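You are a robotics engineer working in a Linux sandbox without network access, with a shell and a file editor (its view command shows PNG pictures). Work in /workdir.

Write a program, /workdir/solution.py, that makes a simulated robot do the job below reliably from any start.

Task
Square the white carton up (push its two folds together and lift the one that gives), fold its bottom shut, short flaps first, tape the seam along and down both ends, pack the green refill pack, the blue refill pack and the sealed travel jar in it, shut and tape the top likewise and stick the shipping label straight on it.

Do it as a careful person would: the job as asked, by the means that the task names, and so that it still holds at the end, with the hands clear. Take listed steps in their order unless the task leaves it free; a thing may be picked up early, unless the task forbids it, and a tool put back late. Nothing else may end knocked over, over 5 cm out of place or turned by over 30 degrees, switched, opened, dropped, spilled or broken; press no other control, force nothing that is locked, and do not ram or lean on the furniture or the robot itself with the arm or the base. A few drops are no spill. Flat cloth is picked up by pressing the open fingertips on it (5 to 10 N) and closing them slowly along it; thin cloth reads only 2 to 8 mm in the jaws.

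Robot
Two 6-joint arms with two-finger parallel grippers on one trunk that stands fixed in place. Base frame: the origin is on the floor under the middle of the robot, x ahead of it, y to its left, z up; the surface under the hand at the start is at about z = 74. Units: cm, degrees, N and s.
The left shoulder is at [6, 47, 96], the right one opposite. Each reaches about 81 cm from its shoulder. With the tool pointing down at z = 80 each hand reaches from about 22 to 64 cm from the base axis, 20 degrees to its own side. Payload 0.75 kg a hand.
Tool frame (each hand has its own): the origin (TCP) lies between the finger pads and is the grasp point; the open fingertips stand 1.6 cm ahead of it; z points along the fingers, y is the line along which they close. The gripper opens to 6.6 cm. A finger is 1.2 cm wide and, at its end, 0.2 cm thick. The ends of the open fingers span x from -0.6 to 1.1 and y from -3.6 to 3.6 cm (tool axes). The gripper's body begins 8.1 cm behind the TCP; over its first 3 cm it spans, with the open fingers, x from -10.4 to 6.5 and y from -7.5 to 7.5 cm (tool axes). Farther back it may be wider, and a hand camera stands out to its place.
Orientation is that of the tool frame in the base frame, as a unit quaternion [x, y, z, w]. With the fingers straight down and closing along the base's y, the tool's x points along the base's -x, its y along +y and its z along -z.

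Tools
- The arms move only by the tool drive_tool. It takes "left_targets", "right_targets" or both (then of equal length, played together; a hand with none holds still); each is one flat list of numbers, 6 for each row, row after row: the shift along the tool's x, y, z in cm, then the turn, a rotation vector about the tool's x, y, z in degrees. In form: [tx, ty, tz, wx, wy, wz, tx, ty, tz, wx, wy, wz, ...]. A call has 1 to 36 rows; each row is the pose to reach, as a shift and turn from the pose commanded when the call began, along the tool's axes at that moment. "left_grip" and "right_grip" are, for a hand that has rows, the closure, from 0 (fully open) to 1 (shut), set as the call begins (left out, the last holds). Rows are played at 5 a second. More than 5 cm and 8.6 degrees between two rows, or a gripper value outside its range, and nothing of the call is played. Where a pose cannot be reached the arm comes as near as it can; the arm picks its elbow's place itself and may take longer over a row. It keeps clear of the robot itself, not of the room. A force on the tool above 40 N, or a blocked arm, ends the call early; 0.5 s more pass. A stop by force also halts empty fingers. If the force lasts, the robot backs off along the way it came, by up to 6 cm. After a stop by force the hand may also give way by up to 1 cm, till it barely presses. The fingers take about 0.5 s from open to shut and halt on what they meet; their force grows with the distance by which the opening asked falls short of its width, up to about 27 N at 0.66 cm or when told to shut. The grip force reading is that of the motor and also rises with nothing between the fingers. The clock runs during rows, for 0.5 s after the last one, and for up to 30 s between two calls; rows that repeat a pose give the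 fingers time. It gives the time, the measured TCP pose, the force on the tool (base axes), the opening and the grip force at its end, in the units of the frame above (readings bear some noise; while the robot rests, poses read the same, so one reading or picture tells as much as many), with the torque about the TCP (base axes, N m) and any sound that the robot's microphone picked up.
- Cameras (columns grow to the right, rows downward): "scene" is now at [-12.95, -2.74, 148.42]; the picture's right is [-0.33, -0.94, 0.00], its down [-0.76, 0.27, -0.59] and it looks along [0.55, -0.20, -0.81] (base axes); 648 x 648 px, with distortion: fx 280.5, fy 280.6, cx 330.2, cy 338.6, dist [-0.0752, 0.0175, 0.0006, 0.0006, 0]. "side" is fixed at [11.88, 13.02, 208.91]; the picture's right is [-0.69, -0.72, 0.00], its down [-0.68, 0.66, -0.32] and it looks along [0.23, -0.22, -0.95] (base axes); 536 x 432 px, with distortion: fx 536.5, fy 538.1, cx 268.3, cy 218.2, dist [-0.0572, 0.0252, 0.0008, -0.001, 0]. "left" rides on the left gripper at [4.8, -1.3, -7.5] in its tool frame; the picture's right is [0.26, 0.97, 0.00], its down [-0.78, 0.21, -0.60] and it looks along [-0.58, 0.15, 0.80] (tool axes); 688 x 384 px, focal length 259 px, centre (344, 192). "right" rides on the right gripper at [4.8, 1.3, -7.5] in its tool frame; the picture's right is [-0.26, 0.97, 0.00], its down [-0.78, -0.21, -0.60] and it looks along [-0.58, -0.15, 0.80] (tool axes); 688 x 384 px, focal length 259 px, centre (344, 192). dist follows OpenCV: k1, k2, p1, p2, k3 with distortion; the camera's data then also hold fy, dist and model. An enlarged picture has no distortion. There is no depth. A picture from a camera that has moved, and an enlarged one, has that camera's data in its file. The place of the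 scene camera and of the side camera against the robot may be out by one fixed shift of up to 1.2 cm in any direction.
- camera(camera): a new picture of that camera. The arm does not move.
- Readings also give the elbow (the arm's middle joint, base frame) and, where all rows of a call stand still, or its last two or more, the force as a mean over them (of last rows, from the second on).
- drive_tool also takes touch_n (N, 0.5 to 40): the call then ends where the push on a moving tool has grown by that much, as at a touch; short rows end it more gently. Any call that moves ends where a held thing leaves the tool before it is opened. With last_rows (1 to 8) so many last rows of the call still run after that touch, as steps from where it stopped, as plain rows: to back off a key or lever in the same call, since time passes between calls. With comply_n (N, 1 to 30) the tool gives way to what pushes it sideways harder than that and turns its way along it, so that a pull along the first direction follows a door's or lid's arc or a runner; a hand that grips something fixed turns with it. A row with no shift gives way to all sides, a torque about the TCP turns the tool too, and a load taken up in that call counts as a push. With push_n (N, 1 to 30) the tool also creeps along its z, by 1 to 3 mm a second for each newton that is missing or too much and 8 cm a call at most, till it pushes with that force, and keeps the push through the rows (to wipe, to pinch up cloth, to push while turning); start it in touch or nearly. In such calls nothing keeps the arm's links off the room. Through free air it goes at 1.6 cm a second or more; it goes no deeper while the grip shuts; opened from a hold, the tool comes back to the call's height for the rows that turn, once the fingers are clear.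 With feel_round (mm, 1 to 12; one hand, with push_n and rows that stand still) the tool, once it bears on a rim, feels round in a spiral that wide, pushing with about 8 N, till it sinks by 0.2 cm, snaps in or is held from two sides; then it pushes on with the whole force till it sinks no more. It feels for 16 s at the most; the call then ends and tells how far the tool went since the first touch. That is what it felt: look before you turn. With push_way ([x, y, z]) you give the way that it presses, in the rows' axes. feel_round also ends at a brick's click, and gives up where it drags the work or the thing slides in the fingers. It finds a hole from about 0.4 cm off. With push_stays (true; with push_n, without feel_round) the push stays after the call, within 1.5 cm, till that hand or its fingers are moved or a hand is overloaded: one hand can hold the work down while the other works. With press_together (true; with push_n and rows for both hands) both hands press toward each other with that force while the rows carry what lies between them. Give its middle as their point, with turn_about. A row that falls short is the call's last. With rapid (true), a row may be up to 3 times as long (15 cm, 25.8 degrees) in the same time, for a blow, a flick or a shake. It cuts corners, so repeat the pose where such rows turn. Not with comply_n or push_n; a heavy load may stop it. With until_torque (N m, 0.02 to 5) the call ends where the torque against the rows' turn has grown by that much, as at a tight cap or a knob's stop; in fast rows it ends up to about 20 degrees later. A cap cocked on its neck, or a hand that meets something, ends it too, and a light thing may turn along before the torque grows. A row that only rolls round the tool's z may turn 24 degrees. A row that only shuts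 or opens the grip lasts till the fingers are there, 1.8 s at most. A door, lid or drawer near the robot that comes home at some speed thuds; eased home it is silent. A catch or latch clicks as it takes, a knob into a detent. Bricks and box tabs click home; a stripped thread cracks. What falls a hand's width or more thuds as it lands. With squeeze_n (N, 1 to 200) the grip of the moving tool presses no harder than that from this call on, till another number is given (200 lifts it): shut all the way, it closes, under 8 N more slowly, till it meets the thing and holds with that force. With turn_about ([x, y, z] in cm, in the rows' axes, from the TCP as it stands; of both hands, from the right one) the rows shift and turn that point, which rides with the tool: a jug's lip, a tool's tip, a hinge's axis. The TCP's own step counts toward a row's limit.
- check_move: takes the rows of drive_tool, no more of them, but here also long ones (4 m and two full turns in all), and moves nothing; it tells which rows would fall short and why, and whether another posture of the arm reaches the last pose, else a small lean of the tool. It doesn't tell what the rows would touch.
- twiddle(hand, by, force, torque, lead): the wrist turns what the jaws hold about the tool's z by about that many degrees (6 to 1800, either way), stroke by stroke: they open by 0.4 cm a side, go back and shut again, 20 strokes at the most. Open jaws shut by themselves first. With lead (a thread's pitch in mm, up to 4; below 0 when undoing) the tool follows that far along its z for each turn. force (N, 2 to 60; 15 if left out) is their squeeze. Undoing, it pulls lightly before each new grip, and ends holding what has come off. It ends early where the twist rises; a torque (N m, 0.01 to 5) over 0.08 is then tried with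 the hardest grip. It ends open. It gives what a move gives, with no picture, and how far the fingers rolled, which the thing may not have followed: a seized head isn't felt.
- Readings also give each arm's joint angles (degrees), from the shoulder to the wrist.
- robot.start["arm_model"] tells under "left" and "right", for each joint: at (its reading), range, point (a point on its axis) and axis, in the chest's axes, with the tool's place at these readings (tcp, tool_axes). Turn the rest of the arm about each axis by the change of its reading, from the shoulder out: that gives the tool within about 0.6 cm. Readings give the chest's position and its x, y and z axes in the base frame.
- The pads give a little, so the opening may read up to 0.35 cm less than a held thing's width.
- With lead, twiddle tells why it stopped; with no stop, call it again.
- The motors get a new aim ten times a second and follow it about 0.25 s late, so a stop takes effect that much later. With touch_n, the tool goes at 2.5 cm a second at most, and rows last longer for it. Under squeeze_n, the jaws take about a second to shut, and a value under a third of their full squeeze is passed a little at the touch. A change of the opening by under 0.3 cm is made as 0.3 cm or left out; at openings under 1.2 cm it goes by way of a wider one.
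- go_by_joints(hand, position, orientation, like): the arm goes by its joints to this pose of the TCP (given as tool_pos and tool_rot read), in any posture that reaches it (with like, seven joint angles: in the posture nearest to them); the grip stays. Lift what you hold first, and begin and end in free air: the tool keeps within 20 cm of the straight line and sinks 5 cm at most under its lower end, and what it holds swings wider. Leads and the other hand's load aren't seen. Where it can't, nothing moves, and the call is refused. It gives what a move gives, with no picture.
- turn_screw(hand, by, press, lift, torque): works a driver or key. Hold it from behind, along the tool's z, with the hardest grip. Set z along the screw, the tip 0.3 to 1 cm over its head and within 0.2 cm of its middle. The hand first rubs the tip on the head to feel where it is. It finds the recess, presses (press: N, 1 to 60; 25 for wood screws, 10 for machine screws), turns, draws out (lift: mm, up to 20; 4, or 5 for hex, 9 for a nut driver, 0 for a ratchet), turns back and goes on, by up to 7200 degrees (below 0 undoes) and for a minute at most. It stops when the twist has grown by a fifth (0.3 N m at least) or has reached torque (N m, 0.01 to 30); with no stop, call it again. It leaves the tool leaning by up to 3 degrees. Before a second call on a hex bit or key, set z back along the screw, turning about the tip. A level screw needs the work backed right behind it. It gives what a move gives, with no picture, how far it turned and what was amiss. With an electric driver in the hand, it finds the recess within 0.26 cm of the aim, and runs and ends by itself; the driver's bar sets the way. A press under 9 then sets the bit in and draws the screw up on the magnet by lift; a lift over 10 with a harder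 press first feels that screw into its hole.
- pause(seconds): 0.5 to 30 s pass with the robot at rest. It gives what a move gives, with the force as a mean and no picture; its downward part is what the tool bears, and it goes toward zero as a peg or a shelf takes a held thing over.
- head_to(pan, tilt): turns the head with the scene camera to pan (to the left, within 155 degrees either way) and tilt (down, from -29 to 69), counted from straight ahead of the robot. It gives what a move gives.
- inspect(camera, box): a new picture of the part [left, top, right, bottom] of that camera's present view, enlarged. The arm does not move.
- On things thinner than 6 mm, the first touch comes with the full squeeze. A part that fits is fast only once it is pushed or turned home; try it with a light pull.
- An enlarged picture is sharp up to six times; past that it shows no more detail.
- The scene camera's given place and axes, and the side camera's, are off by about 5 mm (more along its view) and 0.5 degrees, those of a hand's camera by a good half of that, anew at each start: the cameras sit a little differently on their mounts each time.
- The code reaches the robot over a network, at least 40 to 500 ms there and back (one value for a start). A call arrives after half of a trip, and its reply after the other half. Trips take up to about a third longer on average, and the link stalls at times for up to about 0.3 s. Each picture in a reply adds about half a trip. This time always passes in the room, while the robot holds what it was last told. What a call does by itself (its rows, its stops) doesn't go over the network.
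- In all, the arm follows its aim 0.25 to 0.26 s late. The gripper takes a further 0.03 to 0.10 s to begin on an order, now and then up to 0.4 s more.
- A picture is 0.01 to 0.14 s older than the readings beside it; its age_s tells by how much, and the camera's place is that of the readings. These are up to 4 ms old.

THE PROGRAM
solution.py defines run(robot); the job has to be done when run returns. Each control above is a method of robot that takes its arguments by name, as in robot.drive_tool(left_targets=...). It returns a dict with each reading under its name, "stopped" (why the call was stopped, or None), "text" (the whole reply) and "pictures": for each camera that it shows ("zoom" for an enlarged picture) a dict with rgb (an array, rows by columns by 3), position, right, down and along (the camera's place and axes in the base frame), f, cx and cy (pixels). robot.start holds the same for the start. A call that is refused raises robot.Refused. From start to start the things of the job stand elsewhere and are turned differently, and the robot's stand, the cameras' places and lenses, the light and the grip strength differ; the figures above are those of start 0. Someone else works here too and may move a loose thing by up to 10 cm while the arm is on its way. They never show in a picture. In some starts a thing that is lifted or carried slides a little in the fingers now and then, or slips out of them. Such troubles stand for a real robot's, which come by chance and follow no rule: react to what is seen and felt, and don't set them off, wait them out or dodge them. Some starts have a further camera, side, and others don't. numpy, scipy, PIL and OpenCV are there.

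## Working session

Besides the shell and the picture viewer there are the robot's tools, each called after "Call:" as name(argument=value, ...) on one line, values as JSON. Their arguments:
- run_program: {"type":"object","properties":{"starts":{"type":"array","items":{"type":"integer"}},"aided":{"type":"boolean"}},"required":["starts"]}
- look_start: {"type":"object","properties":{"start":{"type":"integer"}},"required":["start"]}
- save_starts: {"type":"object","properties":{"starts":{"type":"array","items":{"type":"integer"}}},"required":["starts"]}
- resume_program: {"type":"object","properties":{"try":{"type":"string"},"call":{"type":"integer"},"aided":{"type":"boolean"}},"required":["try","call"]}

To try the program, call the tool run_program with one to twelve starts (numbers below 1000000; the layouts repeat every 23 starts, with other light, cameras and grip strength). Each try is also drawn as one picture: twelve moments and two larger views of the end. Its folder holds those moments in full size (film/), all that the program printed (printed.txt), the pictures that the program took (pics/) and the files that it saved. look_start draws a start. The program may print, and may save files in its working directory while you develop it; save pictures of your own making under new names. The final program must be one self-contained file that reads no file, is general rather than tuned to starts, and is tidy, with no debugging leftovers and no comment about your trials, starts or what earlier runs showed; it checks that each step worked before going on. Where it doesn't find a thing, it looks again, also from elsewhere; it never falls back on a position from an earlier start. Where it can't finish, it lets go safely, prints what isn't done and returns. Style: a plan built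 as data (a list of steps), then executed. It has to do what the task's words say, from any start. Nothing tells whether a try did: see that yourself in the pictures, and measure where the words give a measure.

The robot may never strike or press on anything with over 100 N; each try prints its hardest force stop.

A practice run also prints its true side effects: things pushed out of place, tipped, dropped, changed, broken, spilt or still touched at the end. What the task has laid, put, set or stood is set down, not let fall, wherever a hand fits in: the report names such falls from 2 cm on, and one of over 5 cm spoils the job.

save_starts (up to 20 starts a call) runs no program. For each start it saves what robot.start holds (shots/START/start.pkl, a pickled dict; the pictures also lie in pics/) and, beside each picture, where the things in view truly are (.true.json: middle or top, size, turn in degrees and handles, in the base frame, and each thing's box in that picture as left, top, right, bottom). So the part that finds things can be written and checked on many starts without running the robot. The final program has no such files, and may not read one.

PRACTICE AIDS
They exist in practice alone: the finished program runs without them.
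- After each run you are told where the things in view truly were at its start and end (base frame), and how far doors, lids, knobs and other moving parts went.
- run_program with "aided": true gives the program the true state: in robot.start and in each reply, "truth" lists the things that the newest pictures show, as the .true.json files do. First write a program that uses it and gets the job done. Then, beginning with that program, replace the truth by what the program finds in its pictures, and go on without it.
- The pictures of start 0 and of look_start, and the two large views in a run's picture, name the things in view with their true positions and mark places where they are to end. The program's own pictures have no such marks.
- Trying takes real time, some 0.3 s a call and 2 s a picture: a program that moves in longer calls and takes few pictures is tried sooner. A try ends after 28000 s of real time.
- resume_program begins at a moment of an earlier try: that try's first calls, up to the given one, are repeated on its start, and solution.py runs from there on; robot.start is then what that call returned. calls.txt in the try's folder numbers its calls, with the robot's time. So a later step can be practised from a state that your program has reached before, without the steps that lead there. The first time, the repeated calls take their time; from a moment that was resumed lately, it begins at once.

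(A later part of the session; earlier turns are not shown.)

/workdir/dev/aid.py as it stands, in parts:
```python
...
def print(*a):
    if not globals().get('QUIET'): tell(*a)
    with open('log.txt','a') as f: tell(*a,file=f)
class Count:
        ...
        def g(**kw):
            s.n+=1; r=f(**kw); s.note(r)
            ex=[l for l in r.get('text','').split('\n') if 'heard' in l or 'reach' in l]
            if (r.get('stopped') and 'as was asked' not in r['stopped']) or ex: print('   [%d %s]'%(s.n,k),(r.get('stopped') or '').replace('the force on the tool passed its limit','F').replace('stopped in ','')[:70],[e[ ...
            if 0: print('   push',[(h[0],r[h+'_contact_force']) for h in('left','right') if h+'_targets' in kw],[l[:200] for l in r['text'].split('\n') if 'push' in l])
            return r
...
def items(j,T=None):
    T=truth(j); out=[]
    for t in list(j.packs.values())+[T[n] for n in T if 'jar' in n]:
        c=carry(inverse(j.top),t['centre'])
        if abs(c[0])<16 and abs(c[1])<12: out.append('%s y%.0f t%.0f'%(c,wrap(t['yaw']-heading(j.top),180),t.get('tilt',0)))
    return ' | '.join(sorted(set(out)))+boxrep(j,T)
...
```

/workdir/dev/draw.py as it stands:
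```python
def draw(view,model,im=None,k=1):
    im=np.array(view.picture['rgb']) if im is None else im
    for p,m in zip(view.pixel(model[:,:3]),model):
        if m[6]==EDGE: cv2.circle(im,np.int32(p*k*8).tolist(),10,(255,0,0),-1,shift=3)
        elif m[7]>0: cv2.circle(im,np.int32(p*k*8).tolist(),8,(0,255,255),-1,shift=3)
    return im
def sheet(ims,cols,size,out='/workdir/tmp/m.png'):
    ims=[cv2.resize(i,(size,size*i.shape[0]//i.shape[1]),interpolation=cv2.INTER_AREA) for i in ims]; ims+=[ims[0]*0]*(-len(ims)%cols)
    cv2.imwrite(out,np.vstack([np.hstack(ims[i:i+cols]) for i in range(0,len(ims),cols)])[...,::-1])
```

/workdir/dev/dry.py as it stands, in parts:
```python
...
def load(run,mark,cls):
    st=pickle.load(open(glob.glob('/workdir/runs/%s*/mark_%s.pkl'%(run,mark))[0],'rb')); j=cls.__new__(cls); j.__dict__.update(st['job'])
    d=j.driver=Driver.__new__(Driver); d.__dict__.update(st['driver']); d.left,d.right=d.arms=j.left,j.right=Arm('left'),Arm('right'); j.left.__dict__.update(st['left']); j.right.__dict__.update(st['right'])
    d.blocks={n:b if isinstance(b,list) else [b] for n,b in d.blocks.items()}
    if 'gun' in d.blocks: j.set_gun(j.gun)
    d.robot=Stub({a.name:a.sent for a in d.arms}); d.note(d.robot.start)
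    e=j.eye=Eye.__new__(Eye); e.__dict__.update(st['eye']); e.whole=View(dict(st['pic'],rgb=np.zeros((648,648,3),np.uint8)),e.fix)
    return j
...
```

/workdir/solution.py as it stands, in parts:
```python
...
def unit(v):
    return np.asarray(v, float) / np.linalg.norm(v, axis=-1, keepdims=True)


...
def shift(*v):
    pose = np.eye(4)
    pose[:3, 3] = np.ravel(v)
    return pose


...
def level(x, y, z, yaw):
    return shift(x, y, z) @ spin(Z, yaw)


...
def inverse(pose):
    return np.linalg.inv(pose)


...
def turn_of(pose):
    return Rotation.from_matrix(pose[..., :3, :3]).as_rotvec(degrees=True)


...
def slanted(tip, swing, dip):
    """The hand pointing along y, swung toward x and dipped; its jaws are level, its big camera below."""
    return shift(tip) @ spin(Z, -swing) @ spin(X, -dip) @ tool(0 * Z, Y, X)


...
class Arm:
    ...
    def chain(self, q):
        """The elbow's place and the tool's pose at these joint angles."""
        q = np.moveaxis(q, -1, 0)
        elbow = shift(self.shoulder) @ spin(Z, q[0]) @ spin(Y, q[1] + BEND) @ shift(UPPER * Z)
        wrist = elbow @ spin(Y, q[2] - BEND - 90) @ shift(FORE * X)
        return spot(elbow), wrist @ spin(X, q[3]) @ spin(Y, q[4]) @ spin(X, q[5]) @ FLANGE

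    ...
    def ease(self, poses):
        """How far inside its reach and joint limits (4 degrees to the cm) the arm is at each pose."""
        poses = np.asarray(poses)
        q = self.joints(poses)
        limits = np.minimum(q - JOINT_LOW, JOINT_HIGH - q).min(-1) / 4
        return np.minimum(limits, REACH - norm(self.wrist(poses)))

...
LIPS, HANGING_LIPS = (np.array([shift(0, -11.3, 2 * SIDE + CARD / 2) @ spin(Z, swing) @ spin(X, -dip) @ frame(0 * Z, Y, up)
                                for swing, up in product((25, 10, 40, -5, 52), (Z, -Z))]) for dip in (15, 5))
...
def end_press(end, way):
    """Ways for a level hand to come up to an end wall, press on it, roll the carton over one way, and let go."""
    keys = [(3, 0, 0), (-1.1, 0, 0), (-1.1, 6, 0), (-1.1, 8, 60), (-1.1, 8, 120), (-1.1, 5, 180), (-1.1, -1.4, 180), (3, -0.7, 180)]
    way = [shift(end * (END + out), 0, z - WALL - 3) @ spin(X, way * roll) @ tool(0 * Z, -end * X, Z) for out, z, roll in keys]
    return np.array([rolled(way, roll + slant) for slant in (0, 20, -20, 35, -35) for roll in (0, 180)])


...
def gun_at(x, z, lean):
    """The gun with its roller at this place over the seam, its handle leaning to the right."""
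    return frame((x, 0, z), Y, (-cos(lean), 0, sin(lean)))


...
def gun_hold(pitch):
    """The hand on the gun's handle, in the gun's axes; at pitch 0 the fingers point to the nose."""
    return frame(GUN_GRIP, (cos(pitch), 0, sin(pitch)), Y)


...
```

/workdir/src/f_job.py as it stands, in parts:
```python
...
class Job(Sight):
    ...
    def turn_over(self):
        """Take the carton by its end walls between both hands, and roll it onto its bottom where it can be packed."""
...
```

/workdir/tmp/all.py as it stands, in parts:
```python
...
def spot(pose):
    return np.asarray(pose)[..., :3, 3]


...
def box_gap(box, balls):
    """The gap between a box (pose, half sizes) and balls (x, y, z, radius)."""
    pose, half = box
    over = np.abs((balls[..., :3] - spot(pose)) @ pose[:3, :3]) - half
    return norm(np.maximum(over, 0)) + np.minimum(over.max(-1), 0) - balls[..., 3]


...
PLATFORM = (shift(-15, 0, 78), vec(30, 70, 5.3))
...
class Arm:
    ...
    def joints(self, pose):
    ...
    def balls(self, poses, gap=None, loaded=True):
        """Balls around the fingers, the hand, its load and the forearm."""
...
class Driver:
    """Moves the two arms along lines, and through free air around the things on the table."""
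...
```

View /workdir/runs/149_start1167/film.png

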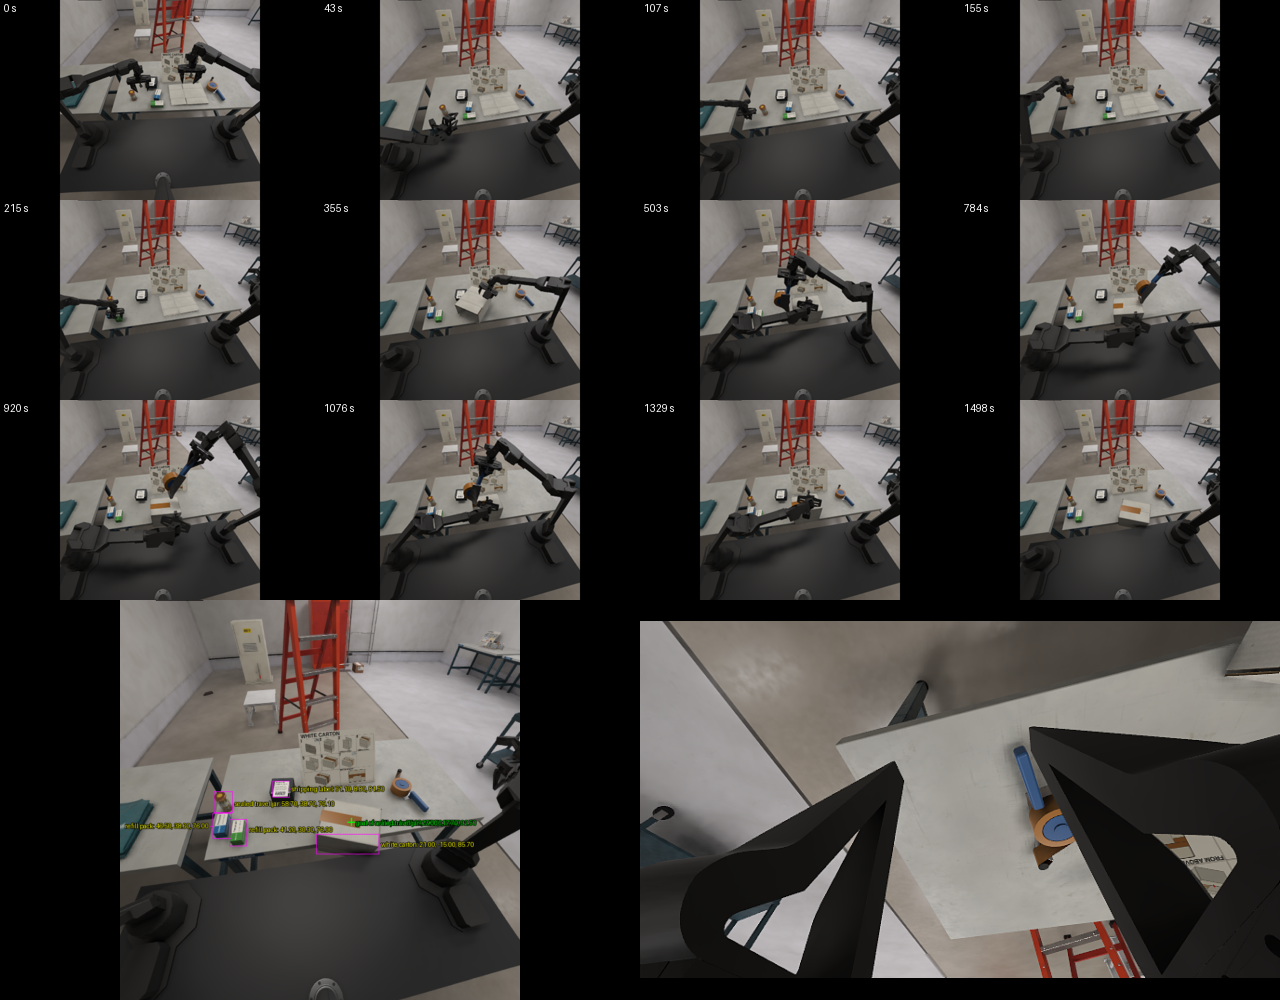

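```bash
cd /workdir && cat > tmp/sm.py <<'E'
import sys,re
# sm.py dir from to : compact seam story
on=False
for l in open('runs/%s/log.txt'%sys.argv[1]):
    if l.startswith(sys.argv[2]): on=True
    if not on: continue
    m=re.search(r'(v\d+) held q (\S+) err (\[.*?\]).*pitch (\S+).*roller (\[.*\]) lean (\d+)',l)
    if m: print(m[1],'r',re.sub(' +',' ',m[5]),'p'+m[4],end='; ')
    elif 'heard' in l: print(re.search(r'heard: ([a-z, ]*)',l)[1],end='; ')
    else: print('\n'+re.sub(' +',' ',l.strip())[:170],end=' ')
    if l.startswith(sys.argv[3]): break
print()
E
python3 tmp/sm.py 149_start1171 '#10 ' 'TROUBLE 11' | head -14; echo; python3 tmp/sm.py 149_start1167 '#5 ' 'TROUBLE 11'; echo; python3 tmp/sm.py 149_start1160 '#24 ' 'TROUBLE 25'
```

```text
#10 tape_left_wall done: call 268 t=643 cpu 5 margin 0.2 rss 364 
v40 seam (33.3 -13.0 93.7 y-92) q 0.47 laid -10.5 || box [ 0.2 0.5 -0.3] y1 t2 bbf=91 fbf=88 v41 r [-8. 2.4 1.2] p20; v42 r [-8.7 2.4 3.4] p12; v43 r [-8.3 -0.7 4.4] p11; rip; v44 r [-8.3 -0.9 1.2] p12; rip; 
v45 seam (33.3 -13.0 93.7 y-92) q 0.45 laid -10.5 || box [ 0.2 0.4 -0.3] y1 t2 bbf=92 fbf=91 v46 r [-8.7 -0.7 1. ] p10; 
v47 seam (33.3 -13.0 93.7 y-92) q 0.15 laid -10.5 || box [-0.4 -4.1 -0.3] y-23 t2 bbf=91 fbf=91 v48 r [-9. -1. 0.9] p11; rip; 
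v49 seam (33.3 -13.0 93.7 y-92) q 0.15 laid -5.5 || box [-0.1 -4.2 -0.3] y-23 t2 bbf=91 fbf=91 v50 r [-3.6 -0.5 1. ] p11; snap; 
v51 seam (33.3 -13.0 93.7 y-92) q 0.16 laid -5.5 || box [-0.1 -4.2 -0.3] y-23 t2 bbf=91 fbf=91 v52 r [ 2.5 -0.5 1.1] p11; v53 r [-5.8 -0.7 3.7] p11; rip; v54 r [-6.2 -0.5 1.1] p11; rip; 
v55 seam (33.3 -13.0 93.7 y-92) q 0.15 laid -6.5 || box [-0.1 -4.1 -0.3] y-22 t2 bbf=91 fbf=91 v56 r [-5. -1. 1.1] p10; 
v57 seam (33.3 -13.0 93.7 y-92) q 0.16 laid -3.5 || box [-0.1 -4.1 -0.3] y-22 t2 bbf=91 fbf=91 v58 r [-0.4 -0.7 1. ] p10; snap; 
v59 seam (33.3 -13.0 93.7 y-92) q 0.16 laid -3.5 || box [ 0. -4. -0.3] y-22 t2 bbf=91 fbf=91 v60 r [5.3 0. 1.2] p10; v61 r [-3.7 -0.6 3.4] p11; v62 r [-4.7 -0.1 1.2] p11; 
v63 seam (33.3 -13.0 93.7 y-92) q 0.16 laid -5.5 || box [-0. -3.9 -0.3] y-21 t2 bbf=91 fbf=91 v64 r [-4.3 -0.2 1.1] p10; 
v65 seam (33.3 -13.0 93.7 y-92) q 0.17 laid -3.5 || box [-0. -3.9 -0.3] y-21 t2 bbf=91 fbf=90 v66 r [ 1.2 -0.3 1.2] p10; v67 r [-4.7 -0.2 3.7] p9; v68 r [-4.3 -0.7 3.8] p9; rip; v69 r [-4.3 -0.4 1.2] p9; 
v70 seam (33.3 -13.0 93.7 y-92) q 0.16 laid -4.5 || box [-0. -3.8 -0.3] y-21 t2 bbf=91 fbf=90 v71 r [-3.6 -0.5 1.1] p9; 
v72 seam (33.3 -13.0 93.7 y-92) q 0.17 laid -2.5 || box [ 0. -3.7 -0.3] y-21 t2 bbf=91 fbf=90 v73 r [ 1.8 -0.4 1.1] p8; snap; v74 r [-3.4 -0.4 3.6] p8; v75 r [-3.3 -0.4 1.2] p8; 


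#5 stand_up done: call 190 t=380 cpu 7 margin 0.2 rss 363 
v22 top (35.5 -11.6 93.7 y-87) sh 87 [ 1. 1. -4. 4.] q 0.52 true (35.0 -11.2 y-86) z 93.5 tilt 2 sh 86 bbf=0 fbf=1 lbf=0 rbf=0 
v23 top (35.2 -12.9 93.7 y-90) sh 90 [108. 105. -5. 4.] q 0.51 true (34.7 -12.6 y-87) z 93.5 tilt 2 sh 87 bbf=-1 fbf=0 lbf=111 rbf=111 
#6 fold_short_flaps done: call 202 t=417 cpu 5 margin 0.2 rss 363 
v24 top (36.1 -13.1 93.7 y-96) sh 90 [108. 105. -13. 87.] q 0.36 true (33.8 -12.8 y-91) z 93.4 tilt 2 sh 87 bbf=90 fbf=1 lbf=97 rbf=104 
v25 top (34.3 -12.9 93.7 y-91) sh 90 [108. 105. 34. 87.] q 0.54 true (33.7 -12.8 y-91) z 93.4 tilt 2 sh 89 bbf=91 fbf=44 lbf=98 rbf=104 
v26 top (34.3 -13.0 93.7 y-92) sh 90 [108. 105. 88. 87.] q 0.58 true (33.7 -12.7 y-91) z 93.4 tilt 2 sh 89 bbf=91 fbf=87 lbf=98 rbf=104 
#7 shut_long_flaps done: call 222 t=470 cpu 5 margin 0.2 rss 363 
v27 hand gun (67.1 -61.7 76.9 y10) -> (67.2 -61.7 76.9 y11) q 0.82 true (66.8 -61.4 76.9 y10) v28 r [19.5 3.7 3.9] p18; 
#8 take_gun done: call 235 t=496 cpu 3 margin 0.2 rss 363 v29 r [-14.5 -1. -3.6] p18; v30 r [-13.9 -0.6 -5.7] p18; v31 r [-13.6 -0.6 -7.2] p18; v32 r [-14.2 -0.8 -6.2] p18; 
#9 reach_wall done: call 247 t=515 cpu 4 margin 0.2 rss 363 rip; v33 r [-11.7 -0.6 -5.9] p18; v34 r [-11.8 -0.6 -5.9] p18; v35 r [-11.6 -0.6 -4.2] p18; rip; v36 r [-11.5 -1.1 -2.1] p18; rip; rip; v37 r [-10.9 -0.2 1.1] p18; v38 r [-10.3 -0.5 1.4] p18; v39 r [-8.6 -0.8 1.7] p19; 
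#10 tape_left_wall done: call 268 t=541 cpu 7 margin 0.2 rss 365 
v40 seam (34.3 -13.0 93.7 y-92) q 0.47 laid -9.5 || box [ 0.3 -0.7 -0.3] y2 t2 bbf=91 fbf=89 v41 r [-8.8 -0.7 1.2] p19; 
v42 seam (34.3 -13.0 93.7 y-92) q 0.12 laid -10.5 || box [ 0.3 -5.5 -0.3] y-22 t2 bbf=91 fbf=89 v43 r [-8.2 -2.4 1.3] p25; v44 r [-8.7 -0.3 2.6] p25; v45 r [-8.8 0.2 2. ] p25; v46 r [-8.9 0.8 1.5] p25; snap; v47 r [-7.9 0.5 -4.5] p24; 
TROUBLE 11 tape_top () Trouble('the roller has left the carton') [('tape_top', 1953), ('roll', 1927)] call 290 


#24 tape_left_wall done: call 569 t=1325 cpu 8 margin 1.0 rss 373 rip; 
v104 seam (32.6 -14.2 86.3 y-92) q 0.58 laid -9.5 || box [ 0.5 0. -0. ] y-1 t0 btf=90 ftf=90 v105 r [-8. 0.2 1.5] p24; 
[574 drive_tool] ["left hand out of reach, approached as far as the arm can: row 1 (row 1: the arm would meet the robot's body; s"] 
v106 seam (32.6 -14.3 86.3 y-93) q 0.57 laid -9.5 || box [ 0.4 -0. -0. ] y-1 t0 btf=90 ftf=90 v107 r [-8.2 0.2 1.5] p24; rip; 
[578 drive_tool] ["left hand out of reach, approached as far as the arm can: row 1 (row 1: the arm would meet the robot's body; s"] 
v108 seam (32.7 -14.3 86.3 y-93) q 0.57 laid -9.5 || box [ 0.4 -0.1 -0. ] y-1 t0 btf=90 ftf=90 v109 r [-8.2 0.2 1.5] p24; 
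[582 drive_tool] ["left hand out of reach, approached as far as the arm can: row 1 (row 1: the arm would meet the robot's body; s"] 
v110 seam (32.6 -14.3 86.3 y-93) q 0.59 laid -9.5 || box [ 0.4 -0. -0. ] y-1 t0 btf=90 ftf=90 v111 r [-8.4 0.3 1.5] p24; rip; v112 r [-8.7 -0. 2.7] p23; v113 r [-8.2 -0.3 3.2] p23; v114 r [-8.1 0.1 1.4] p23; rip; 
v115 seam (32.6 -14.2 86.3 y-92) q 0.53 laid -10.5 || box [ 0.5 -0. -0. ] y-1 t0 btf=91 ftf=91 v116 r [-8.5 0.1 1.4] p22; 
[602 drive_tool] ["left hand out of reach, approached as far as the arm can: row 1 (row 1: the arm would meet the robot's body; s"] 
v117 seam (32.6 -14.2 86.3 y-92) q 0.53 laid -9.5 || box [ 0.5 -0. -0. ] y-1 t0 btf=91 ftf=91 v118 r [-8.5 0.1 1.4] p21; rip; v119 r [-7.6 0.3 2.6] p19; v120 r [-8.1 -0.3 3.4] p19; rip; v121 r [-8.6 -0.5 1.4] p19; rip; 
v122 seam (32.6 -14.2 86.3 y-92) q 0.53 laid -9.5 || box [ 0.5 -0. -0. ] y-1 t0 btf=91 ftf=91 v123 r [-7.8 -0.5 1.4] p19; 
[622 drive_tool] ["left hand out of reach, approached as far as the arm can: row 1 (row 1: the arm would meet the robot's body; s"] 
v124 seam (32.6 -14.2 86.3 y-92) q 0.51 laid -9.5 || box [ 0.5 0. -0. ] y-2 t0 btf=91 ftf=91 v125 r [-7.9 -0.4 1.4] p19; 
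[626 drive_tool] ["left hand out of reach, approached as far as the arm can: row 1 (row 1: the arm would meet the robot's body; s"] 
v126 seam (32.7 -14.2 86.3 y-93) q 0.53 laid -9.5 || box [ 0.5 -0. -0. ] y-1 t0 btf=91 ftf=91 v127 r [-8.1 -0.6 1.4] p19; 
[630 drive_tool] ["left hand out of reach, approached as far as the arm can: row 1 (row 1: the arm would meet the robot's body; s"] 
v128 seam (32.7 -14.2 86.3 y-92) q 0.55 laid -9.5 || box [ 0.5 -0. -0. ] y-1 t0 btf=91 ftf=91 v129 r [-8.1 -0.5 1.4] p19; 
[634 drive_tool] ["left hand out of reach, approached as far as the arm can: row 1 (row 1: the arm would meet the robot's body; s"] 
v130 seam (32.6 -14.2 86.3 y-92) q 0.53 laid -9.5 || box [ 0.5 0. -0. ] y-2 t0 btf=91 ftf=91 v131 r [-8.2 -0.4 1.4] p19; 
[638 drive_tool] ["left hand out of reach, approached as far as the arm can: row 1 (row 1: the arm would meet the robot's body; s"] 
v132 seam (32.7 -14.3 86.3 y-93) q 0.55 laid -9.5 || box [ 0.4 -0.1 -0. ] y-0 t0 btf=91 ftf=91 v133 r [-8.2 -0.7 1.4] p19; 
[642 drive_tool] ["left hand out of reach, approached as far as the arm can: row 1 (row 1: the arm would meet the robot's body; s"] 
v134 seam (32.6 -14.3 86.3 y-93) q 0.53 laid -9.5 || box [ 0.5 -0. -0. ] y-1 t0 btf=91 ftf=91 v135 r [-8.2 -0.5 1.4] p19; 
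[646 drive_tool] ["left hand out of reach, approached as far as the arm can: row 1 (row 1: the arm would meet the robot's body; s"] 
TROUBLE 25 tape_top () Trouble('the tape does not take on the seam') [('tape_top', 1960)] call 646 
```

```bash
cd /workdir && for s in 1170 1154 1157; do grep -B6 -A3 -m1 "^TROUBLE" runs/149_start$s/log.txt | cut -c1-220; echo; done; grep -B5 -A3 -m1 "^TROUBLE" runs/149_start1169/log.txt | cut -c1-220; grep -h "robot's body" runs/14*/log.txt | sed -E 's/\[[0-9]+ /[/; s/row [0-9]+/row/g' | sort | uniq -c | sort -rn | head; grep -rh -m1 "robot's body" runs/*/printed.txt | cut -c1-600 | head -5
```

```text
#20 fold_short_flaps done: call 466 t=937 cpu 3 margin 0.4 rss 364
   v82 top (28.1 -11.5 86.3 y-87) sh 90 [95. 96. -0. 89.] q 0.66 true (28.0 -11.4 y-87) z 86.2 tilt 0 sh 90 btf=1 ftf=90 ltf=97 rtf=97
   v83 top (28.5 -11.9 86.3 y-87) sh 90 [95. 96. 76. 89.] q 0.59 true (28.0 -11.4 y-87) z 86.2 tilt 0 sh 90 btf=45 ftf=90 ltf=98 rtf=97
   [480 drive_tool]  ["left hand out of reach, approached as far as the arm can: row 5 (row 5: the arm would meet the robot's body; s"]
   [481 drive_tool] row 3 (left hand): the arm was blocked (hand on something outside); th []
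   [482 drive_tool] row 2 (left hand): the arm was blocked (hand on something outside); th []
TROUBLE 21 shut_long_flaps () Trouble('the right arm was stopped on its way') [('shut_long_flaps', 1763), ('park', 449), ('travel', 441)] call 482
   at l tip [ 31.2 -16.4  87.1] err [ 0.  -0.2 -0. ] F [-1.4  8.9 14.6] w 0.0 ease 2.1
   at r tip [ 34.  -18.8  85.8] err [0. 0. 0.] F [-6.7 -5.5  2.3] w 6.59 ease 10.7
Could not shut and tape the top: the right arm was stopped on its way.

#20 fold_short_flaps done: call 462 t=995 cpu 5 margin 1.0 rss 375
   v81 top (32.6 -14.3 86.3 y-93) sh 90 [94. 98.  3. 91.] q 0.72 true (32.8 -14.1 y-93) z 86.2 tilt 0 sh 90 btf=1 ftf=90 ltf=97 rtf=97
   v82 top (32.5 -14.2 86.3 y-93) sh 90 [94. 98. 46. 91.] q 0.72 true (32.8 -14.1 y-93) z 86.2 tilt 0 sh 90 btf=42 ftf=90 ltf=97 rtf=97
   [476 drive_tool]  ["left hand out of reach, approached as far as the arm can: row 2 (row 2: the arm would meet the robot's body; s"]
   [477 drive_tool] row 1 (left hand): the arm was blocked (hand on something outside); th []
   [478 drive_tool] row 1 (left hand): the arm was blocked (hand on something outside); th []
TROUBLE 21 shut_long_flaps () Trouble('the right arm was stopped on its way') [('shut_long_flaps', 1763), ('park', 449), ('travel', 441)] call 478
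   at l tip [ 34.3 -17.9  86.7] err [ 0.  -0.1 -0.3] F [-2.5 16.4 10.8] w 0.0 ease 2.2
   at r tip [ 38.2 -21.1  84.4] err [-0.  0.  0.] F [1.6 0.7 0.8] w 6.6 ease 9.8
Could not shut and tape the top: the right arm was stopped on its way.

#20 fold_short_flaps done: call 471 t=1058 cpu 4 margin 0.9 rss 360
   v82 top (32.1 -14.9 86.3 y-94) sh 90 [ 95. 100.   3.  88.] q 0.62 true (32.2 -14.4 y-94) z 86.2 tilt 0 sh 88 btf=1 ftf=90 ltf=96 rtf=97
   v83 top (32.4 -15.0 86.3 y-95) sh 90 [ 95. 100.  40.  88.] q 0.46 true (32.2 -14.4 y-94) z 86.2 tilt 0 sh 88 btf=43 ftf=90 ltf=96 rtf=97
   [485 drive_tool]  ["left hand out of reach, approached as far as the arm can: row 1 (row 1: the arm would meet the robot's body; s"]
   [486 drive_tool] row 1 (left hand): the arm was blocked (hand on something outside); th []
   [487 drive_tool] row 1 (left hand): the arm was blocked (hand on something outside); th []
TROUBLE 21 shut_long_flaps () Trouble('the right arm was stopped on its way') [('shut_long_flaps', 1763), ('park', 449), ('travel', 441)] call 487
   at l tip [ 34.3 -18.7  87. ] err [ 0.1 -0.  -0.7] F [-2.3  6.2 10.6] w 0.0 ease 1.8
   at r tip [ 37.4 -21.8  85.2] err [ 0. -0.  0.] F [5.6 3.7 1.1] w 6.61 ease 10.3
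Could not shut and tape the top: the right arm was stopped on its way.

   v60 wall left 4.0
   v61 wall right 6.0
#14 check_tape done: call 356 t=718 cpu 2 margin 1.3 rss 366
   v62 taped (29.4 -12.6 93.7 y-89) q 0.69 10.5 
   [358 drive_tool]  ["left hand out of reach, approached as far as the arm can: row 26 (row 26: the arm would meet the robot's body;"]
TROUBLE 15 turn_over () Trouble('the left arm was stopped on its way') [('turn_over', 2044), ('travel', 441)] call 358
   at l tip [29.4  1.7 86. ] err [ 0. -0.  0.] F [ 2.  -0.4  3. ] w 4.0 ease 6.9
   at r tip [ 21.5 -69.9 106.1] err [-0.1  0.1 -0.3] F [ 1.6 -0.6 -3.6] w 6.58 ease 8.4
Could not turn it over: the left arm was stopped on its way.
     83    [drive_tool]  ["right hand out of reach, approached as far as the arm can: row (row: the arm would meet the robot's body; "]
     37    [drive_tool]  ["left hand out of reach, approached as far as the arm can: row (row: the arm would meet the robot's body; s"]
      4    [drive_tool]  ["left hand out of reach, approached as far as the arm can: row (row: the arm would meet the robot's body;"]
      3    [drive_tool]  ["right hand out of reach, approached as far as the arm can: row (row: the arm would meet the robot's body; ", 'heard: rip']
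      3    [drive_tool]  ["right hand out of reach, approached as far as the arm can: row (row: the arm would meet the robot's body"]
      2    [drive_tool] row (left hand): the arm was blocked (hand on the robot's body); the []
      1    [drive_tool] row (right hand): the arm was blocked (arm near the robot's body); t ["right hand out of reach, approached as far as the arm can: row (row: the arm would meet the robot's body; "]
      1    [drive_tool] row (right hand): F at 58 N (the readings are from after the stop) ( ["right hand out of reach, approached as far as the arm can: row (row: the arm would meet the robot's body; "]
      1    [drive_tool] row (right hand): F at 40 N (the readings are from after the stop) ( ["right hand out of reach, approached as far as the arm can: row (row: the arm would meet the robot's body; "]
   [336 drive_tool]  ["right hand out of reach, approached as far as the arm can: row 30 (row 30: the arm would meet the robot's body"]
-27 85 gap 1.7 [ 19.5 -41.   85.    3.1] [ -4.  41. 144.  86.  90.  86.] right hand would fall short: row 18, 19, (row 18: the arm would meet the robot's body; short by 0.4 cm and 0.0 
```

```bash
cd /workdir && cat dev/dry.py | head -70; cat tmp/t2.py; sed -n '/^#14 /,$p' runs/149_start1169/log.txt | cut -c1-200 | head -20
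```

```text
import glob,pickle,sys,time,traceback
src=''.join(open(f).read() for f in sorted(glob.glob('/workdir/src/[a-f]*.py'))); exec(compile(src,'/workdir/tmp/all.py','exec')); open('/workdir/tmp/all.py','w').write(src)
exec(open('/workdir/dev/draw.py').read())
np.set_printoptions(precision=1,suppress=True,linewidth=170)
def P(T): return '(%.1f %.1f %.1f y%.0f)'%(*spot(T),heading(T))
class Stub:
    def __init__(s,poses):
        s.p=dict(poses); s.w={'left':6.6,'right':6.6}; s.t=0; s.hold={'left':0,'right':0}; s.start=s.reply(); s.n=0
    def reply(s):
        r=dict(stopped=None,text='heard: rip',time=s.t)
        for h,p in s.p.items():
            r[h+'_tool_pos']=spot(p); r[h+'_tool_rot']=Rotation.from_matrix(p[:3,:3]).as_quat(); r[h+'_width']=s.w[h]; r[h+'_contact_force']=[0,0,0]; r[h+'_joint angles']=[0]*7
        return r
    def drive_tool(s,**k):
        s.n+=1
        for h in s.p:
            if h+'_targets' in k:
                rows=np.reshape(k[h+'_targets'],(-1,6)); T=[np.eye(4)]+[screw(r[:3],r[3:]) for r in rows]
                assert len(rows)<=36
                assert max(strides(a,b,5,8.6) for a,b in zip(T,T[1:]))<=1,'row too long'
                s.p[h]=s.p[h]@T[-1]; n=len(rows)
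            if h+'_grip' in k: s.w[h]=max(6.6*(1-k[h+'_grip']),s.hold[h])
        s.t+=n*.2+.7; return s.reply()
    def go_by_joints(s,**k): return s.reply()
    def pause(s,**k): return s.reply()
def load(run,mark,cls):
    st=pickle.load(open(glob.glob('/workdir/runs/%s*/mark_%s.pkl'%(run,mark))[0],'rb')); j=cls.__new__(cls); j.__dict__.update(st['job'])
    d=j.driver=Driver.__new__(Driver); d.__dict__.update(st['driver']); d.left,d.right=d.arms=j.left,j.right=Arm('left'),Arm('right'); j.left.__dict__.update(st['left']); j.right.__dict__.update(st['right'])
    d.blocks={n:b if isinstance(b,list) else [b] for n,b in d.blocks.items()}
    if 'gun' in d.blocks: j.set_gun(j.gun)
    d.robot=Stub({a.name:a.sent for a in d.arms}); d.note(d.robot.start)
    e=j.eye=Eye.__new__(Eye); e.__dict__.update(st['eye']); e.whole=View(dict(st['pic'],rgb=np.zeros((648,648,3),np.uint8)),e.fix)
    return j
class Dry(Job):
    def see_item(j,*a): return False
    def see_item_from(j,*a): return True
    def see_gun(j,*a): j.set_gun(j.gun)
    def see_gun_from(j,*a): return True
    def release_gun(j,p): j.driver.robot.hold['right']=0; Job.release_gun(j,p)
    def shot(j,*a): pass
    def say(j,*a): pass
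    def see_packed(j,name,end): return level(7*end,1.5,-9,90)
    def see_held_gun(j,*a): pass
    def grip_gun(j):
        j.driver.robot.hold['right']=2.2; Job.grip_gun(j)
    def see_lying(j,spread=None,give=0):
        j.set_lying(j.flat,j.shear); return False
    def see_standing(j,*a,**k): j.quality=1; j.set_standing(j.top); return False
    def see_taped(j,*a,**k): j.flaps=np.full(4,90.); j.set_standing(j.top); return False
    def see_label(j): return False
    def see_carried(j,a): j.quality=1; return a
    def see_seam(j): return spot(inverse(j.top)@j.right.pose@j.hold)[0]+(9 if not len(j.right.load) else 0) if len(j.right.load) else 12
    def see_wall_tape(j,a): return 5
    def see_held_label(j,l): j.quality=1; return l
    def features(j,*a,**k): return None
    def locate(j,f,m,p,s): return p,0
    def find(j,n,m,p,*a): return p
    def say_label(j,*a): pass
    def note_(j,*a): pass
    def open_folds(j,h):
        Job.open_folds(j,h); j.shear=max(j.shear,25); j.set_lying(j.flat,j.shear)
    def see_roller(j):
        r=Job.see_roller(j); return r
    def take(j,arm,name,grasp):
        j.driver.robot.hold[arm.name]=2*GOODS[name][1]-.15
        try: return Job.take(j,arm,name,grasp)
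        finally: j.driver.robot.hold[arm.name]=0
    def stand_up(j):
        j.driver.robot.hold['right']=.3; Job.stand_up(j); j.driver.robot.hold['right']=0
sys.path.insert(0,'/workdir/dev'); import lay
exec(open('/workdir/dev/dry.py').read())
def why(j,arm,ways,skip=()):
    ways=np.array(ways); d=j.driver
    for w in ways.reshape(-1,*ways.shape[-3:]):
        b=arm.balls(w,OPEN); g={n:box_gap(x,b).min() for n,x in [*[('body%d'%k,(x[0],x[1]+1.5)) for k,x in enumerate(BODY)],*[(n+'.'*k,x) for n,xs in d.blocks.items() if n not in skip for k,x in enumerate(xs)]] if n not in skip}; g['table']=(b[...,6:,2]-b[...,6:,3]).min()-74; n=min(g,key=g.get)
        print('  ease',arm.ease(w),'q5',arm.joints(w)[:,4].round(),'q6',arm.joints(w)[:,5].round(),'r',norm(arm.wrist(w)).round(),n,'%.1f'%g[n])
def tell(j):
    arm,goal,gap,up=j.driver.last; d=j.driver; o=d.other(arm)
    for n,p in(('from',arm.aim),('to',goal)):
        b=arm.balls(p,gap); g={n:box_gap(x,b).min() for n,x in [*[('body%d'%k,(x[0],x[1]+1.5)) for k,x in enumerate(BODY)],*[(n+'.'*k,x) for n,xs in d.blocks.items() for k,x in enumerate(xs)]]}; g['table']=(b[:,2]-b[:,3]).min()-74; g['other']=ball_gap(b,o.balls(o.pose))-1
        print('  ',arm.name,n,spot(p),'z',p[:3,2],'q',arm.joints(p).round(),'ease %.1f'%arm.ease(p),{k:round(v,1) for k,v in g.items() if v<3})
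#14 check_tape done: call 356 t=718 cpu 2 margin 1.3 rss 366
   v62 taped (29.4 -12.6 93.7 y-89) q 0.69 10.5 
   [358 drive_tool]  ["left hand out of reach, approached as far as the arm can: row 26 (row 26: the arm would meet the robot's body;"]
TROUBLE 15 turn_over () Trouble('the left arm was stopped on its way') [('turn_over', 2044), ('travel', 441)] call 358
   at l tip [29.4  1.7 86. ] err [ 0. -0.  0.] F [ 2.  -0.4  3. ] w 4.0 ease 6.9
   at r tip [ 21.5 -69.9 106.1] err [-0.1  0.1 -0.3] F [ 1.6 -0.6 -3.6] w 6.58 ease 8.4
Could not turn it over: the left arm was stopped on its way.
   withdrawn right
   withdrawn left
   v64 taped (29.4 -12.6 93.7 y-89) q 0.69 10.5 
   v65 taped (29.4 -12.6 93.7 y-89) q 0.69 10.5 
   [368 drive_tool]  ["left hand out of reach, approached as far as the arm can: row 26 (row 26: the arm would meet the robot's body;"]
TROUBLE 15 turn_over () Trouble('the left arm was stopped on its way') [('turn_over', 2044), ('travel', 441)] call 368
   at l tip [29.2  1.7 86.1] err [0. 0. 0.] F [ 1.1 -0.3  2.9] w 4.0 ease 7.0
   at r tip [ 21.5 -70.  106.3] err [-0.1  0.  -0.1] F [ 0.8 -0.4 -0.9] w 6.58 ease 8.4
Could not turn it over: the left arm was stopped on its way.
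   withdrawn right
   withdrawn left
   v67 taped (29.4 -12.6 93.7 y-89) q 0.69 10.5 
   v68 taped (29.4 -12.6 93.7 y-89) q 0.69 10.5 
```

```bash
cd /workdir && cat > tmp/q1.py <<'E'
exec(open('/workdir/tmp/t2.py').read())
j=load('149_start1169',14,Dry); d=j.driver
_t=Driver.travel
def tr(d,arm,goal,gap=None,**k):
    b=arm.balls(goal[None],gap)[0]; g=box_gap(PLATFORM,b)
    print(arm.name,'goal',spot(goal),'x',goal[:3,0].round(2),'z',goal[:3,2].round(2),'q',arm.joints(goal).round(),'plat %.1f@%d'%(g.min(),g.argmin()),b[g.argmin()])
    _p=Driver.play
    def pl(d,paths,*a,**k):
        for arm,path in paths.items():
            for i,p in list(enumerate(path))[-8:]:
                b=arm.balls(p[None],gap)[0]; g=box_gap(PLATFORM,b); print('   ',i+1,spot(p),arm.joints(p).round(),'plat %.1f@%d'%(g.min(),g.argmin()),b[g.argmin()])
        return _p(d,paths,*a,**k)
    Driver.play=pl
    _t(d,arm,goal,gap,**k); Driver.play=_p
    raise SystemExit
Driver.travel=tr
print(j.left.zero,j.left.sag)
j.turn_over()
E
python3 tmp/q1.py
```

```text
[-0.1 -0.  -0.2 -0.1  0.3  0.5  0.1 -0.1 -0. ] [0.  0.8 0.3 0.  0.  0. ]
left goal [28.7  3.2 84.5] x [0.9 0.  0.3] z [ 0. -1.  0.] q [ -47.   44.  122. -137.   79.  -80.] plat 2.6@12 [20.7 15.4 81.7  3.1]
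    20 [30.2  8.5 96. ] [ -33.   27.  121. -108.   83.  -59.] plat 12.0@12 [29.3 21.  88.   3.1]
    21 [30.1  7.3 94.5] [ -36.   30.  121. -113.   83.  -63.] plat 10.3@12 [27.9 19.9 86.9  3.1]
    22 [30.   6.2 92.8] [ -38.   32.  121. -118.   82.  -66.] plat 8.6@12 [26.5 18.9 85.9  3.1]
    23 [29.8  5.2 91. ] [ -40.   35.  121. -122.   81.  -70.] plat 7.0@12 [25.  17.9 84.8  3.1]
    24 [29.5  4.4 89. ] [ -42.   38.  121. -127.   81.  -73.] plat 5.5@12 [23.6 17.  83.8  3.1]
    25 [29.2  3.7 86.8] [ -45.   41.  122. -132.   80.  -76.] plat 4.0@12 [22.1 16.2 82.8  3.1]
    26 [28.7  3.2 84.5] [ -47.   44.  122. -137.   79.  -80.] plat 2.6@12 [20.7 15.4 81.7  3.1]
    27 [28.7  3.2 84.5] [ -47.   44.  122. -137.   79.  -80.] plat 2.6@12 [20.7 15.4 81.7  3.1]
```

```bash
cd /workdir && cat > dev/probe_body.py <<'E'
import re
def run(robot):
    d=Driver(robot); np.set_printoptions(precision=1,suppress=True,linewidth=170); out=[]
    def test(arm,name,B,way,gap):
        # B: a pose; slide along way till my gap is 6, then approach
        way=unit(way); s=-10.
        g=lambda s:box_gap(PLATFORM,arm.balls((shift(s*way)@B)[None],gap,False)[0])
        while g(s).min()>6 and s<40: s+=.05
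        ss=s+np.arange(30)*.2; A=shift(s*way)@B
        if arm.ease(A)<0: print(name,'unreachable'); return
        qa,qb=arm.joints(arm.sent),arm.joints(shift(0,0,12)@A)
        poses=[arm.chain(qa+(qb-qa)*t)[1] for t in(.25,.5,.75,1)]+[shift(x*way)@B for x in ss]
        rows=inverse(arm.sent)@np.array(poses)
        try: t=robot.check_move(**{arm.name+'_targets':np.hstack([spot(rows),turn_of(rows)]).ravel().tolist()})['text']
        except robot.Refused as e: print(name,'refused',e); return
        m=re.search(r'row (\d+): ([^;]*);',t)
        if not m: print(name,'no limit',t[:80]); return
        k=int(m[1])-5
        if k<0: print(name,'early',t[:120]); return
        gg=g(ss[k]); b=arm.balls((shift(ss[k]*way)@B)[None],gap,False)[0]
        print(arm.name[0],name,'gap %.1f@%d'%(gg.min(),gg.argmin()),b[gg.argmin()][:3],'' if 'body' in m[2] else m[2]); out.append((arm.name,shift((ss[k]-.1)*way)@B,gap,m[2]))
    L,R=d.arms
    top=level(32,-14,86.3,-90)
    for dip in 29,37,44,52:
        for sw in 26,35:
            B=top@slanted((3.5,1.5,0.5),sw,dip)
            test(L,'seam%d/%d down'%(dip,sw),shift(-5*X)@B,-Z,6.6)
            test(L,'seam%d/%d back'%(dip,sw),shift(-2.5*Z)@B,-X,6.6)
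    top=level(30,-13,93.7,-90)
    for arm in L,R:
        for k,w in enumerate(end_press(-arm.side,1)):
            for i in 0,3,4,7:
                if k in(0,1,2,3,5) : test(arm,'press%d/%d'%(k,i),top@w[i],-X,6.6)
    for p in 15,25,33:
        for yaw in -95,-105:
            test(R,'gun%d/%d'%(p,yaw),level(34,-14,86.3,yaw)@gun_at(12.6,-5,85)@gun_hold(p),-Z,6.6)
        test(R,'gun%d back'%p,level(34,-14,86.3,-95)@gun_at(12.6,-9,85)@gun_hold(p),-X,6.6)
    for k in 0,1,2,3,4,5,8,9:
        test(R,'lips%d'%k,level(38,-17,74,-85)@LIPS[k],-X,6.6)
    import pickle; pickle.dump(out,open('lim.pkl','wb'))
E
cat src/[a-e]*.py dev/probe_body.py > solution.py
```

```text
(no output)
```

Call:
run_program(starts=[0], aided=true)

```text
start 0: the program ran to its end; ended at 18 s after 67 calls; force stops 0; side effects: none; picture: runs/150_start0/film.png
truly, at the start (base frame, cm): white carton middle [47.8, -23.3, 74.2], turned -80.0 degrees; refill pack middle [31.2, 4.2, 76.0], turned -88.0 degrees; white carton inside top [42.4, -24.3, 81.8], turned -80.0 degrees; refill pack middle [40.9, 2.7, 76.0], turned 113.0 degrees; sealed travel jar middle [41.4, 14.2, 79.1], turned -78.0 degrees; shipping label middle [55.4, 3.3, 81.5], turned -67.0 degrees; white carton left bottom flap middle [37.8, -21.5, 74.8], turned to 0.0 degrees (shut 90.0, open 0.0); white carton front bottom flap middle [38.0, -25.1, 74.2], turned to 0.0 degrees (shut 90.0, open 0.0); white carton back bottom flap middle [40.7, -39.8, 75.1], turned to 0.0 degrees (shut 90.0, open 0.0); white carton left wall middle [47.1, -19.8, 74.8], turned to 2.0 degrees (shut 90.0, open 0.0); label feeder middle [57.8, 4.3, 77.7], turned -67.0 degrees; white carton back wall middle [50.4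, -38.1, 75.1], turned to 178.0 degrees (shut 90.0, open 0.0); white carton left top flap middle [56.5, -18.2, 74.8], turned to 0.0 degrees (shut 90.0, open 0.0); white carton front top flap middle [57.5, -21.5, 74.2], turned to 0.0 degrees (shut 90.0, open 0.0); white carton back top flap middle [60.2, -36.3, 75.1], turned to 0.0 degrees (shut 90.0, open 0.0)
truly, at the end (base frame, cm): white carton middle [47.8, -23.3, 74.2], turned -80.0 degrees; refill pack middle [31.2, 4.2, 76.0], turned -88.0 degrees; white carton inside top [42.4, -24.3, 81.8], turned -80.0 degrees; refill pack middle [40.9, 2.7, 76.0], turned 113.0 degrees; sealed travel jar middle [41.4, 14.2, 79.1], turned -78.0 degrees; shipping label middle [55.4, 3.3, 81.5], turned -67.0 degrees; white carton left bottom flap middle [37.8, -21.5, 74.8], turned to 0.0 degrees (shut 90.0, open 0.0); white carton front bottom flap middle [38.0, -25.1, 74.2], turned to 0.0 degrees (shut 90.0, open 0.0); white carton back bottom flap middle [40.7, -39.8, 75.1], turned to 0.0 degrees (shut 90.0, open 0.0); white carton left wall middle [47.1, -19.8, 74.8], turned to 2.0 degrees (shut 90.0, open 0.0); label feeder middle [57.8, 4.3, 77.7], turned -67.0 degrees; white carton back wall middle [50.4, -38.1, 75.1], turned to 178.0 degrees (shut 90.0, open 0.0); white carton left top flap middle [56.5, -18.2, 74.8], turned to 0.0 degrees (shut 90.0, open 0.0); white carton front top flap middle [57.5, -21.5, 74.2], turned to 0.0 degrees (shut 90.0, open 0.0); white carton back top flap middle [60.2, -36.3, 75.1], turned to 0.0 degrees (shut 90.0, open 0.0)
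truly, parts that move: white carton left bottom flap turns from 90 (shut) to 0 (open) degrees: 0 at the start, 0 to 0 on the way, 0 at the end; white carton front bottom flap turns from 90 (shut) to 0 (open) degrees: 0 at the start, 0 to 0 on the way, 0 at the end; white carton back bottom flap turns from 90 (shut) to 0 (open) degrees: 0 at the start, 0 to 0 on the way, 0 at the end; white carton left wall turns from 90 (shut) to 0 (open) degrees: 2 at the start, 2 to 2 on the way, 2 at the end; white carton back wall turns from 90 (shut) to 0 (open) degrees: 178 at the start, 178 to 178 on the way, 178 at the end; white carton left top flap turns from 90 (shut) to 0 (open) degrees: 0 at the start, 0 to 0 on the way, 0 at the end; white carton front top flap turns from 90 (shut) to 0 (open) degrees: 0 at the start, 0 to 0 on the way, 0 at the end; white carton back top flap turns from 90 (shut) to 0 (open) degrees: 0 at the start, 0 to 0 on the way, 0 at the end
3, 24, 25, 26, 27
l press3/7 gap 2.6@12 [20.7 15.2 81. ] 
l press5/0 gap 2.4@9 [20.  11.7 79.4] 
press5/3 no limit every row is in reach
press5/4 unreachable
press5/7 early left hand would fall short: row 4, 5, 6, 7, 8, 9, 10, 11, 12, 13, 14, 15, 16, 17, 18, 19, 20, 21, 22, 23, 24, 25, 26, 27
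press0/0 no limit every row is in reach
press0/3 no limit every row is in reach
r press0/4 gap 6.0@9 [ 20.1 -33.6  90.2] joint 6 at its end (1 is at the shoulder)
r press0/7 gap 2.2@12 [ 20.2 -41.2  84. ] 
r press1/0 gap 2.2@12 [ 20.1 -41.2  84.7] 
r press1/3 gap 2.1@12 [ 19.9 -37.1  85.2] 
press1/4 no limit every row is in reach
press1/7 no limit every row is in reach
r press2/0 gap 2.2@6 [ 19.8 -37.7  79.4] 
r press2/3 gap 4.5@6 [ 19.6 -33.6  88.7] 
r press2/4 gap 6.0@15 [ 21.1 -32.3  87.7] joint 6 at its end (1 is at the shoulder)
press2/7 early right hand would fall short: row 4, 5, 6, 7, 8, 9, 10, 11, 12, 13, 14, 15, 16, 17, 18, 19, 20, 21, 22, 23, 24, 25, 26, 2
press3/0 early right hand would fall short: row 4, 5, 6, 7, 8, 9, 10, 11, 12, 13, 14, 15, 16, 17, 18, 19, 20, 21, 22, 23, 24, 25, 26, 2
press3/3 no limit every row is in reach
r press3/4 gap 1.2@12 [ 19.2 -37.1  84.2] 
r press3/7 gap 2.2@6 [ 19.8 -37.7  78.7] 
r press5/0 gap 2.6@12 [ 20.7 -41.2  81.7] 
r press5/3 gap 1.8@12 [ 19.8 -37.1  84.2] 
press5/4 no limit every row is in reach
r press5/7 gap 1.6@15 [ 18.2 -36.4  83.5] 
gun15/-95 no limit every row is in reach
gun15/-105 no limit every row is in reach
gun15 back no limit every row is in reach
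gun25/-95 no limit every row is in reach
gun25/-105 no limit every row is in reach
gun25 back no limit every row is in reach
gun33/-95 no limit every row is in reach
r gun33/-105 gap 1.8@6 [ 18.2 -54.1  86.2] 
gun33 back no limit every row is in reach
lips0 early right hand would fall short: row 3, 4, 5, 6, 7, 8, 9, 10, 11, 12, 13, 14, 15, 16, 17, 18, 19, 20, 21, 22, 23, 24, 25, 26
lips1 no limit every row is in reach
lips2 early right hand would fall short: row 3, 4, 5, 6, 7, 8, 9, 10, 11, 12, 13, 14, 15, 16, 17, 18, 19, 20, 21, 22, 23, 24, 25, 26
lips3 no limit every row is in reach
lips4 early right hand would fall short: row 3, 4, 5, 6, 7, 8, 9, 10, 11, 12, 13, 14, 15, 16, 17, 18, 19, 20, 21, 22, 23, 24, 25, 26
lips5 no limit every row is in reach
r lips8 gap 3.3@6 [ 19.9 -26.4  86.5] joint 4 at its end (1 is at the shoulder)
lips9 early right hand would fall short: row 4, 5, 6, 7, 8, 9, 10, 11, 12, 13, 14, 15, 16, 17, 18, 19, 20, 21, 22, 23, 24, 25 (row 4
```

```bash
cd /workdir && grep -v "early\|no limit" runs/150_start0/printed.txt | head -40 | cut -c1-150; grep -c "no limit" runs/150_start0/printed.txt; grep "seam" runs/150_start0/printed.txt | grep "early\|no limit" | cut -c1-60
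```

```text
seam37/26 back unreachable
seam44/26 back unreachable
seam52/26 down unreachable
seam52/26 back unreachable
seam52/35 back unreachable
l press0/0 gap 2.2@12 [20.1 15.2 84.7] 
l press0/3 gap 1.6@12 [19.3 11.1 85.2] 
l press1/4 gap 6.0@6 [20.1  7.6 90.2] joint 6 at its end (1 is at the shoulder)
l press1/7 gap 2.4@12 [20.4 15.2 84. ] 
l press2/0 gap 2.6@12 [20.7 15.2 81.7] 
l press2/3 gap 1.8@12 [19.8 11.1 84.2] 
l press2/7 gap 1.6@15 [18.2 10.4 83.5] 
l press3/7 gap 2.6@12 [20.7 15.2 81. ] 
l press5/0 gap 2.4@9 [20.  11.7 79.4] 
press5/4 unreachable
r press0/4 gap 6.0@9 [ 20.1 -33.6  90.2] joint 6 at its end (1 is at the shoulder)
r press0/7 gap 2.2@12 [ 20.2 -41.2  84. ] 
r press1/0 gap 2.2@12 [ 20.1 -41.2  84.7] 
r press1/3 gap 2.1@12 [ 19.9 -37.1  85.2] 
r press2/0 gap 2.2@6 [ 19.8 -37.7  79.4] 
r press2/3 gap 4.5@6 [ 19.6 -33.6  88.7] 
r press2/4 gap 6.0@15 [ 21.1 -32.3  87.7] joint 6 at its end (1 is at the shoulder)
r press3/4 gap 1.2@12 [ 19.2 -37.1  84.2] 
r press3/7 gap 2.2@6 [ 19.8 -37.7  78.7] 
r press5/0 gap 2.6@12 [ 20.7 -41.2  81.7] 
r press5/3 gap 1.8@12 [ 19.8 -37.1  84.2] 
r press5/7 gap 1.6@15 [ 18.2 -36.4  83.5] 
r gun33/-105 gap 1.8@6 [ 18.2 -54.1  86.2] 
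r lips8 gap 3.3@6 [ 19.9 -26.4  86.5] joint 4 at its end (1 is at the shoulder)
25
seam29/26 down early left hand would fall short: row 4 (row 
seam29/26 back early left hand would fall short: row 4, 31, 
seam29/35 down early left hand would fall short: row 4 (row 
seam29/35 back early left hand would fall short: row 4, 30, 
seam37/26 down early left hand would fall short: row 4 (row 
seam37/35 down early left hand would fall short: row 4 (row 
seam37/35 back early left hand would fall short: row 4 (row 
seam44/26 down early left hand would fall short: row 4 (row 
seam44/35 down early left hand would fall short: row 4 (row 
seam44/35 back early left hand would fall short: row 4 (row 
seam52/35 down early left hand would fall short: row 4 (row 
```

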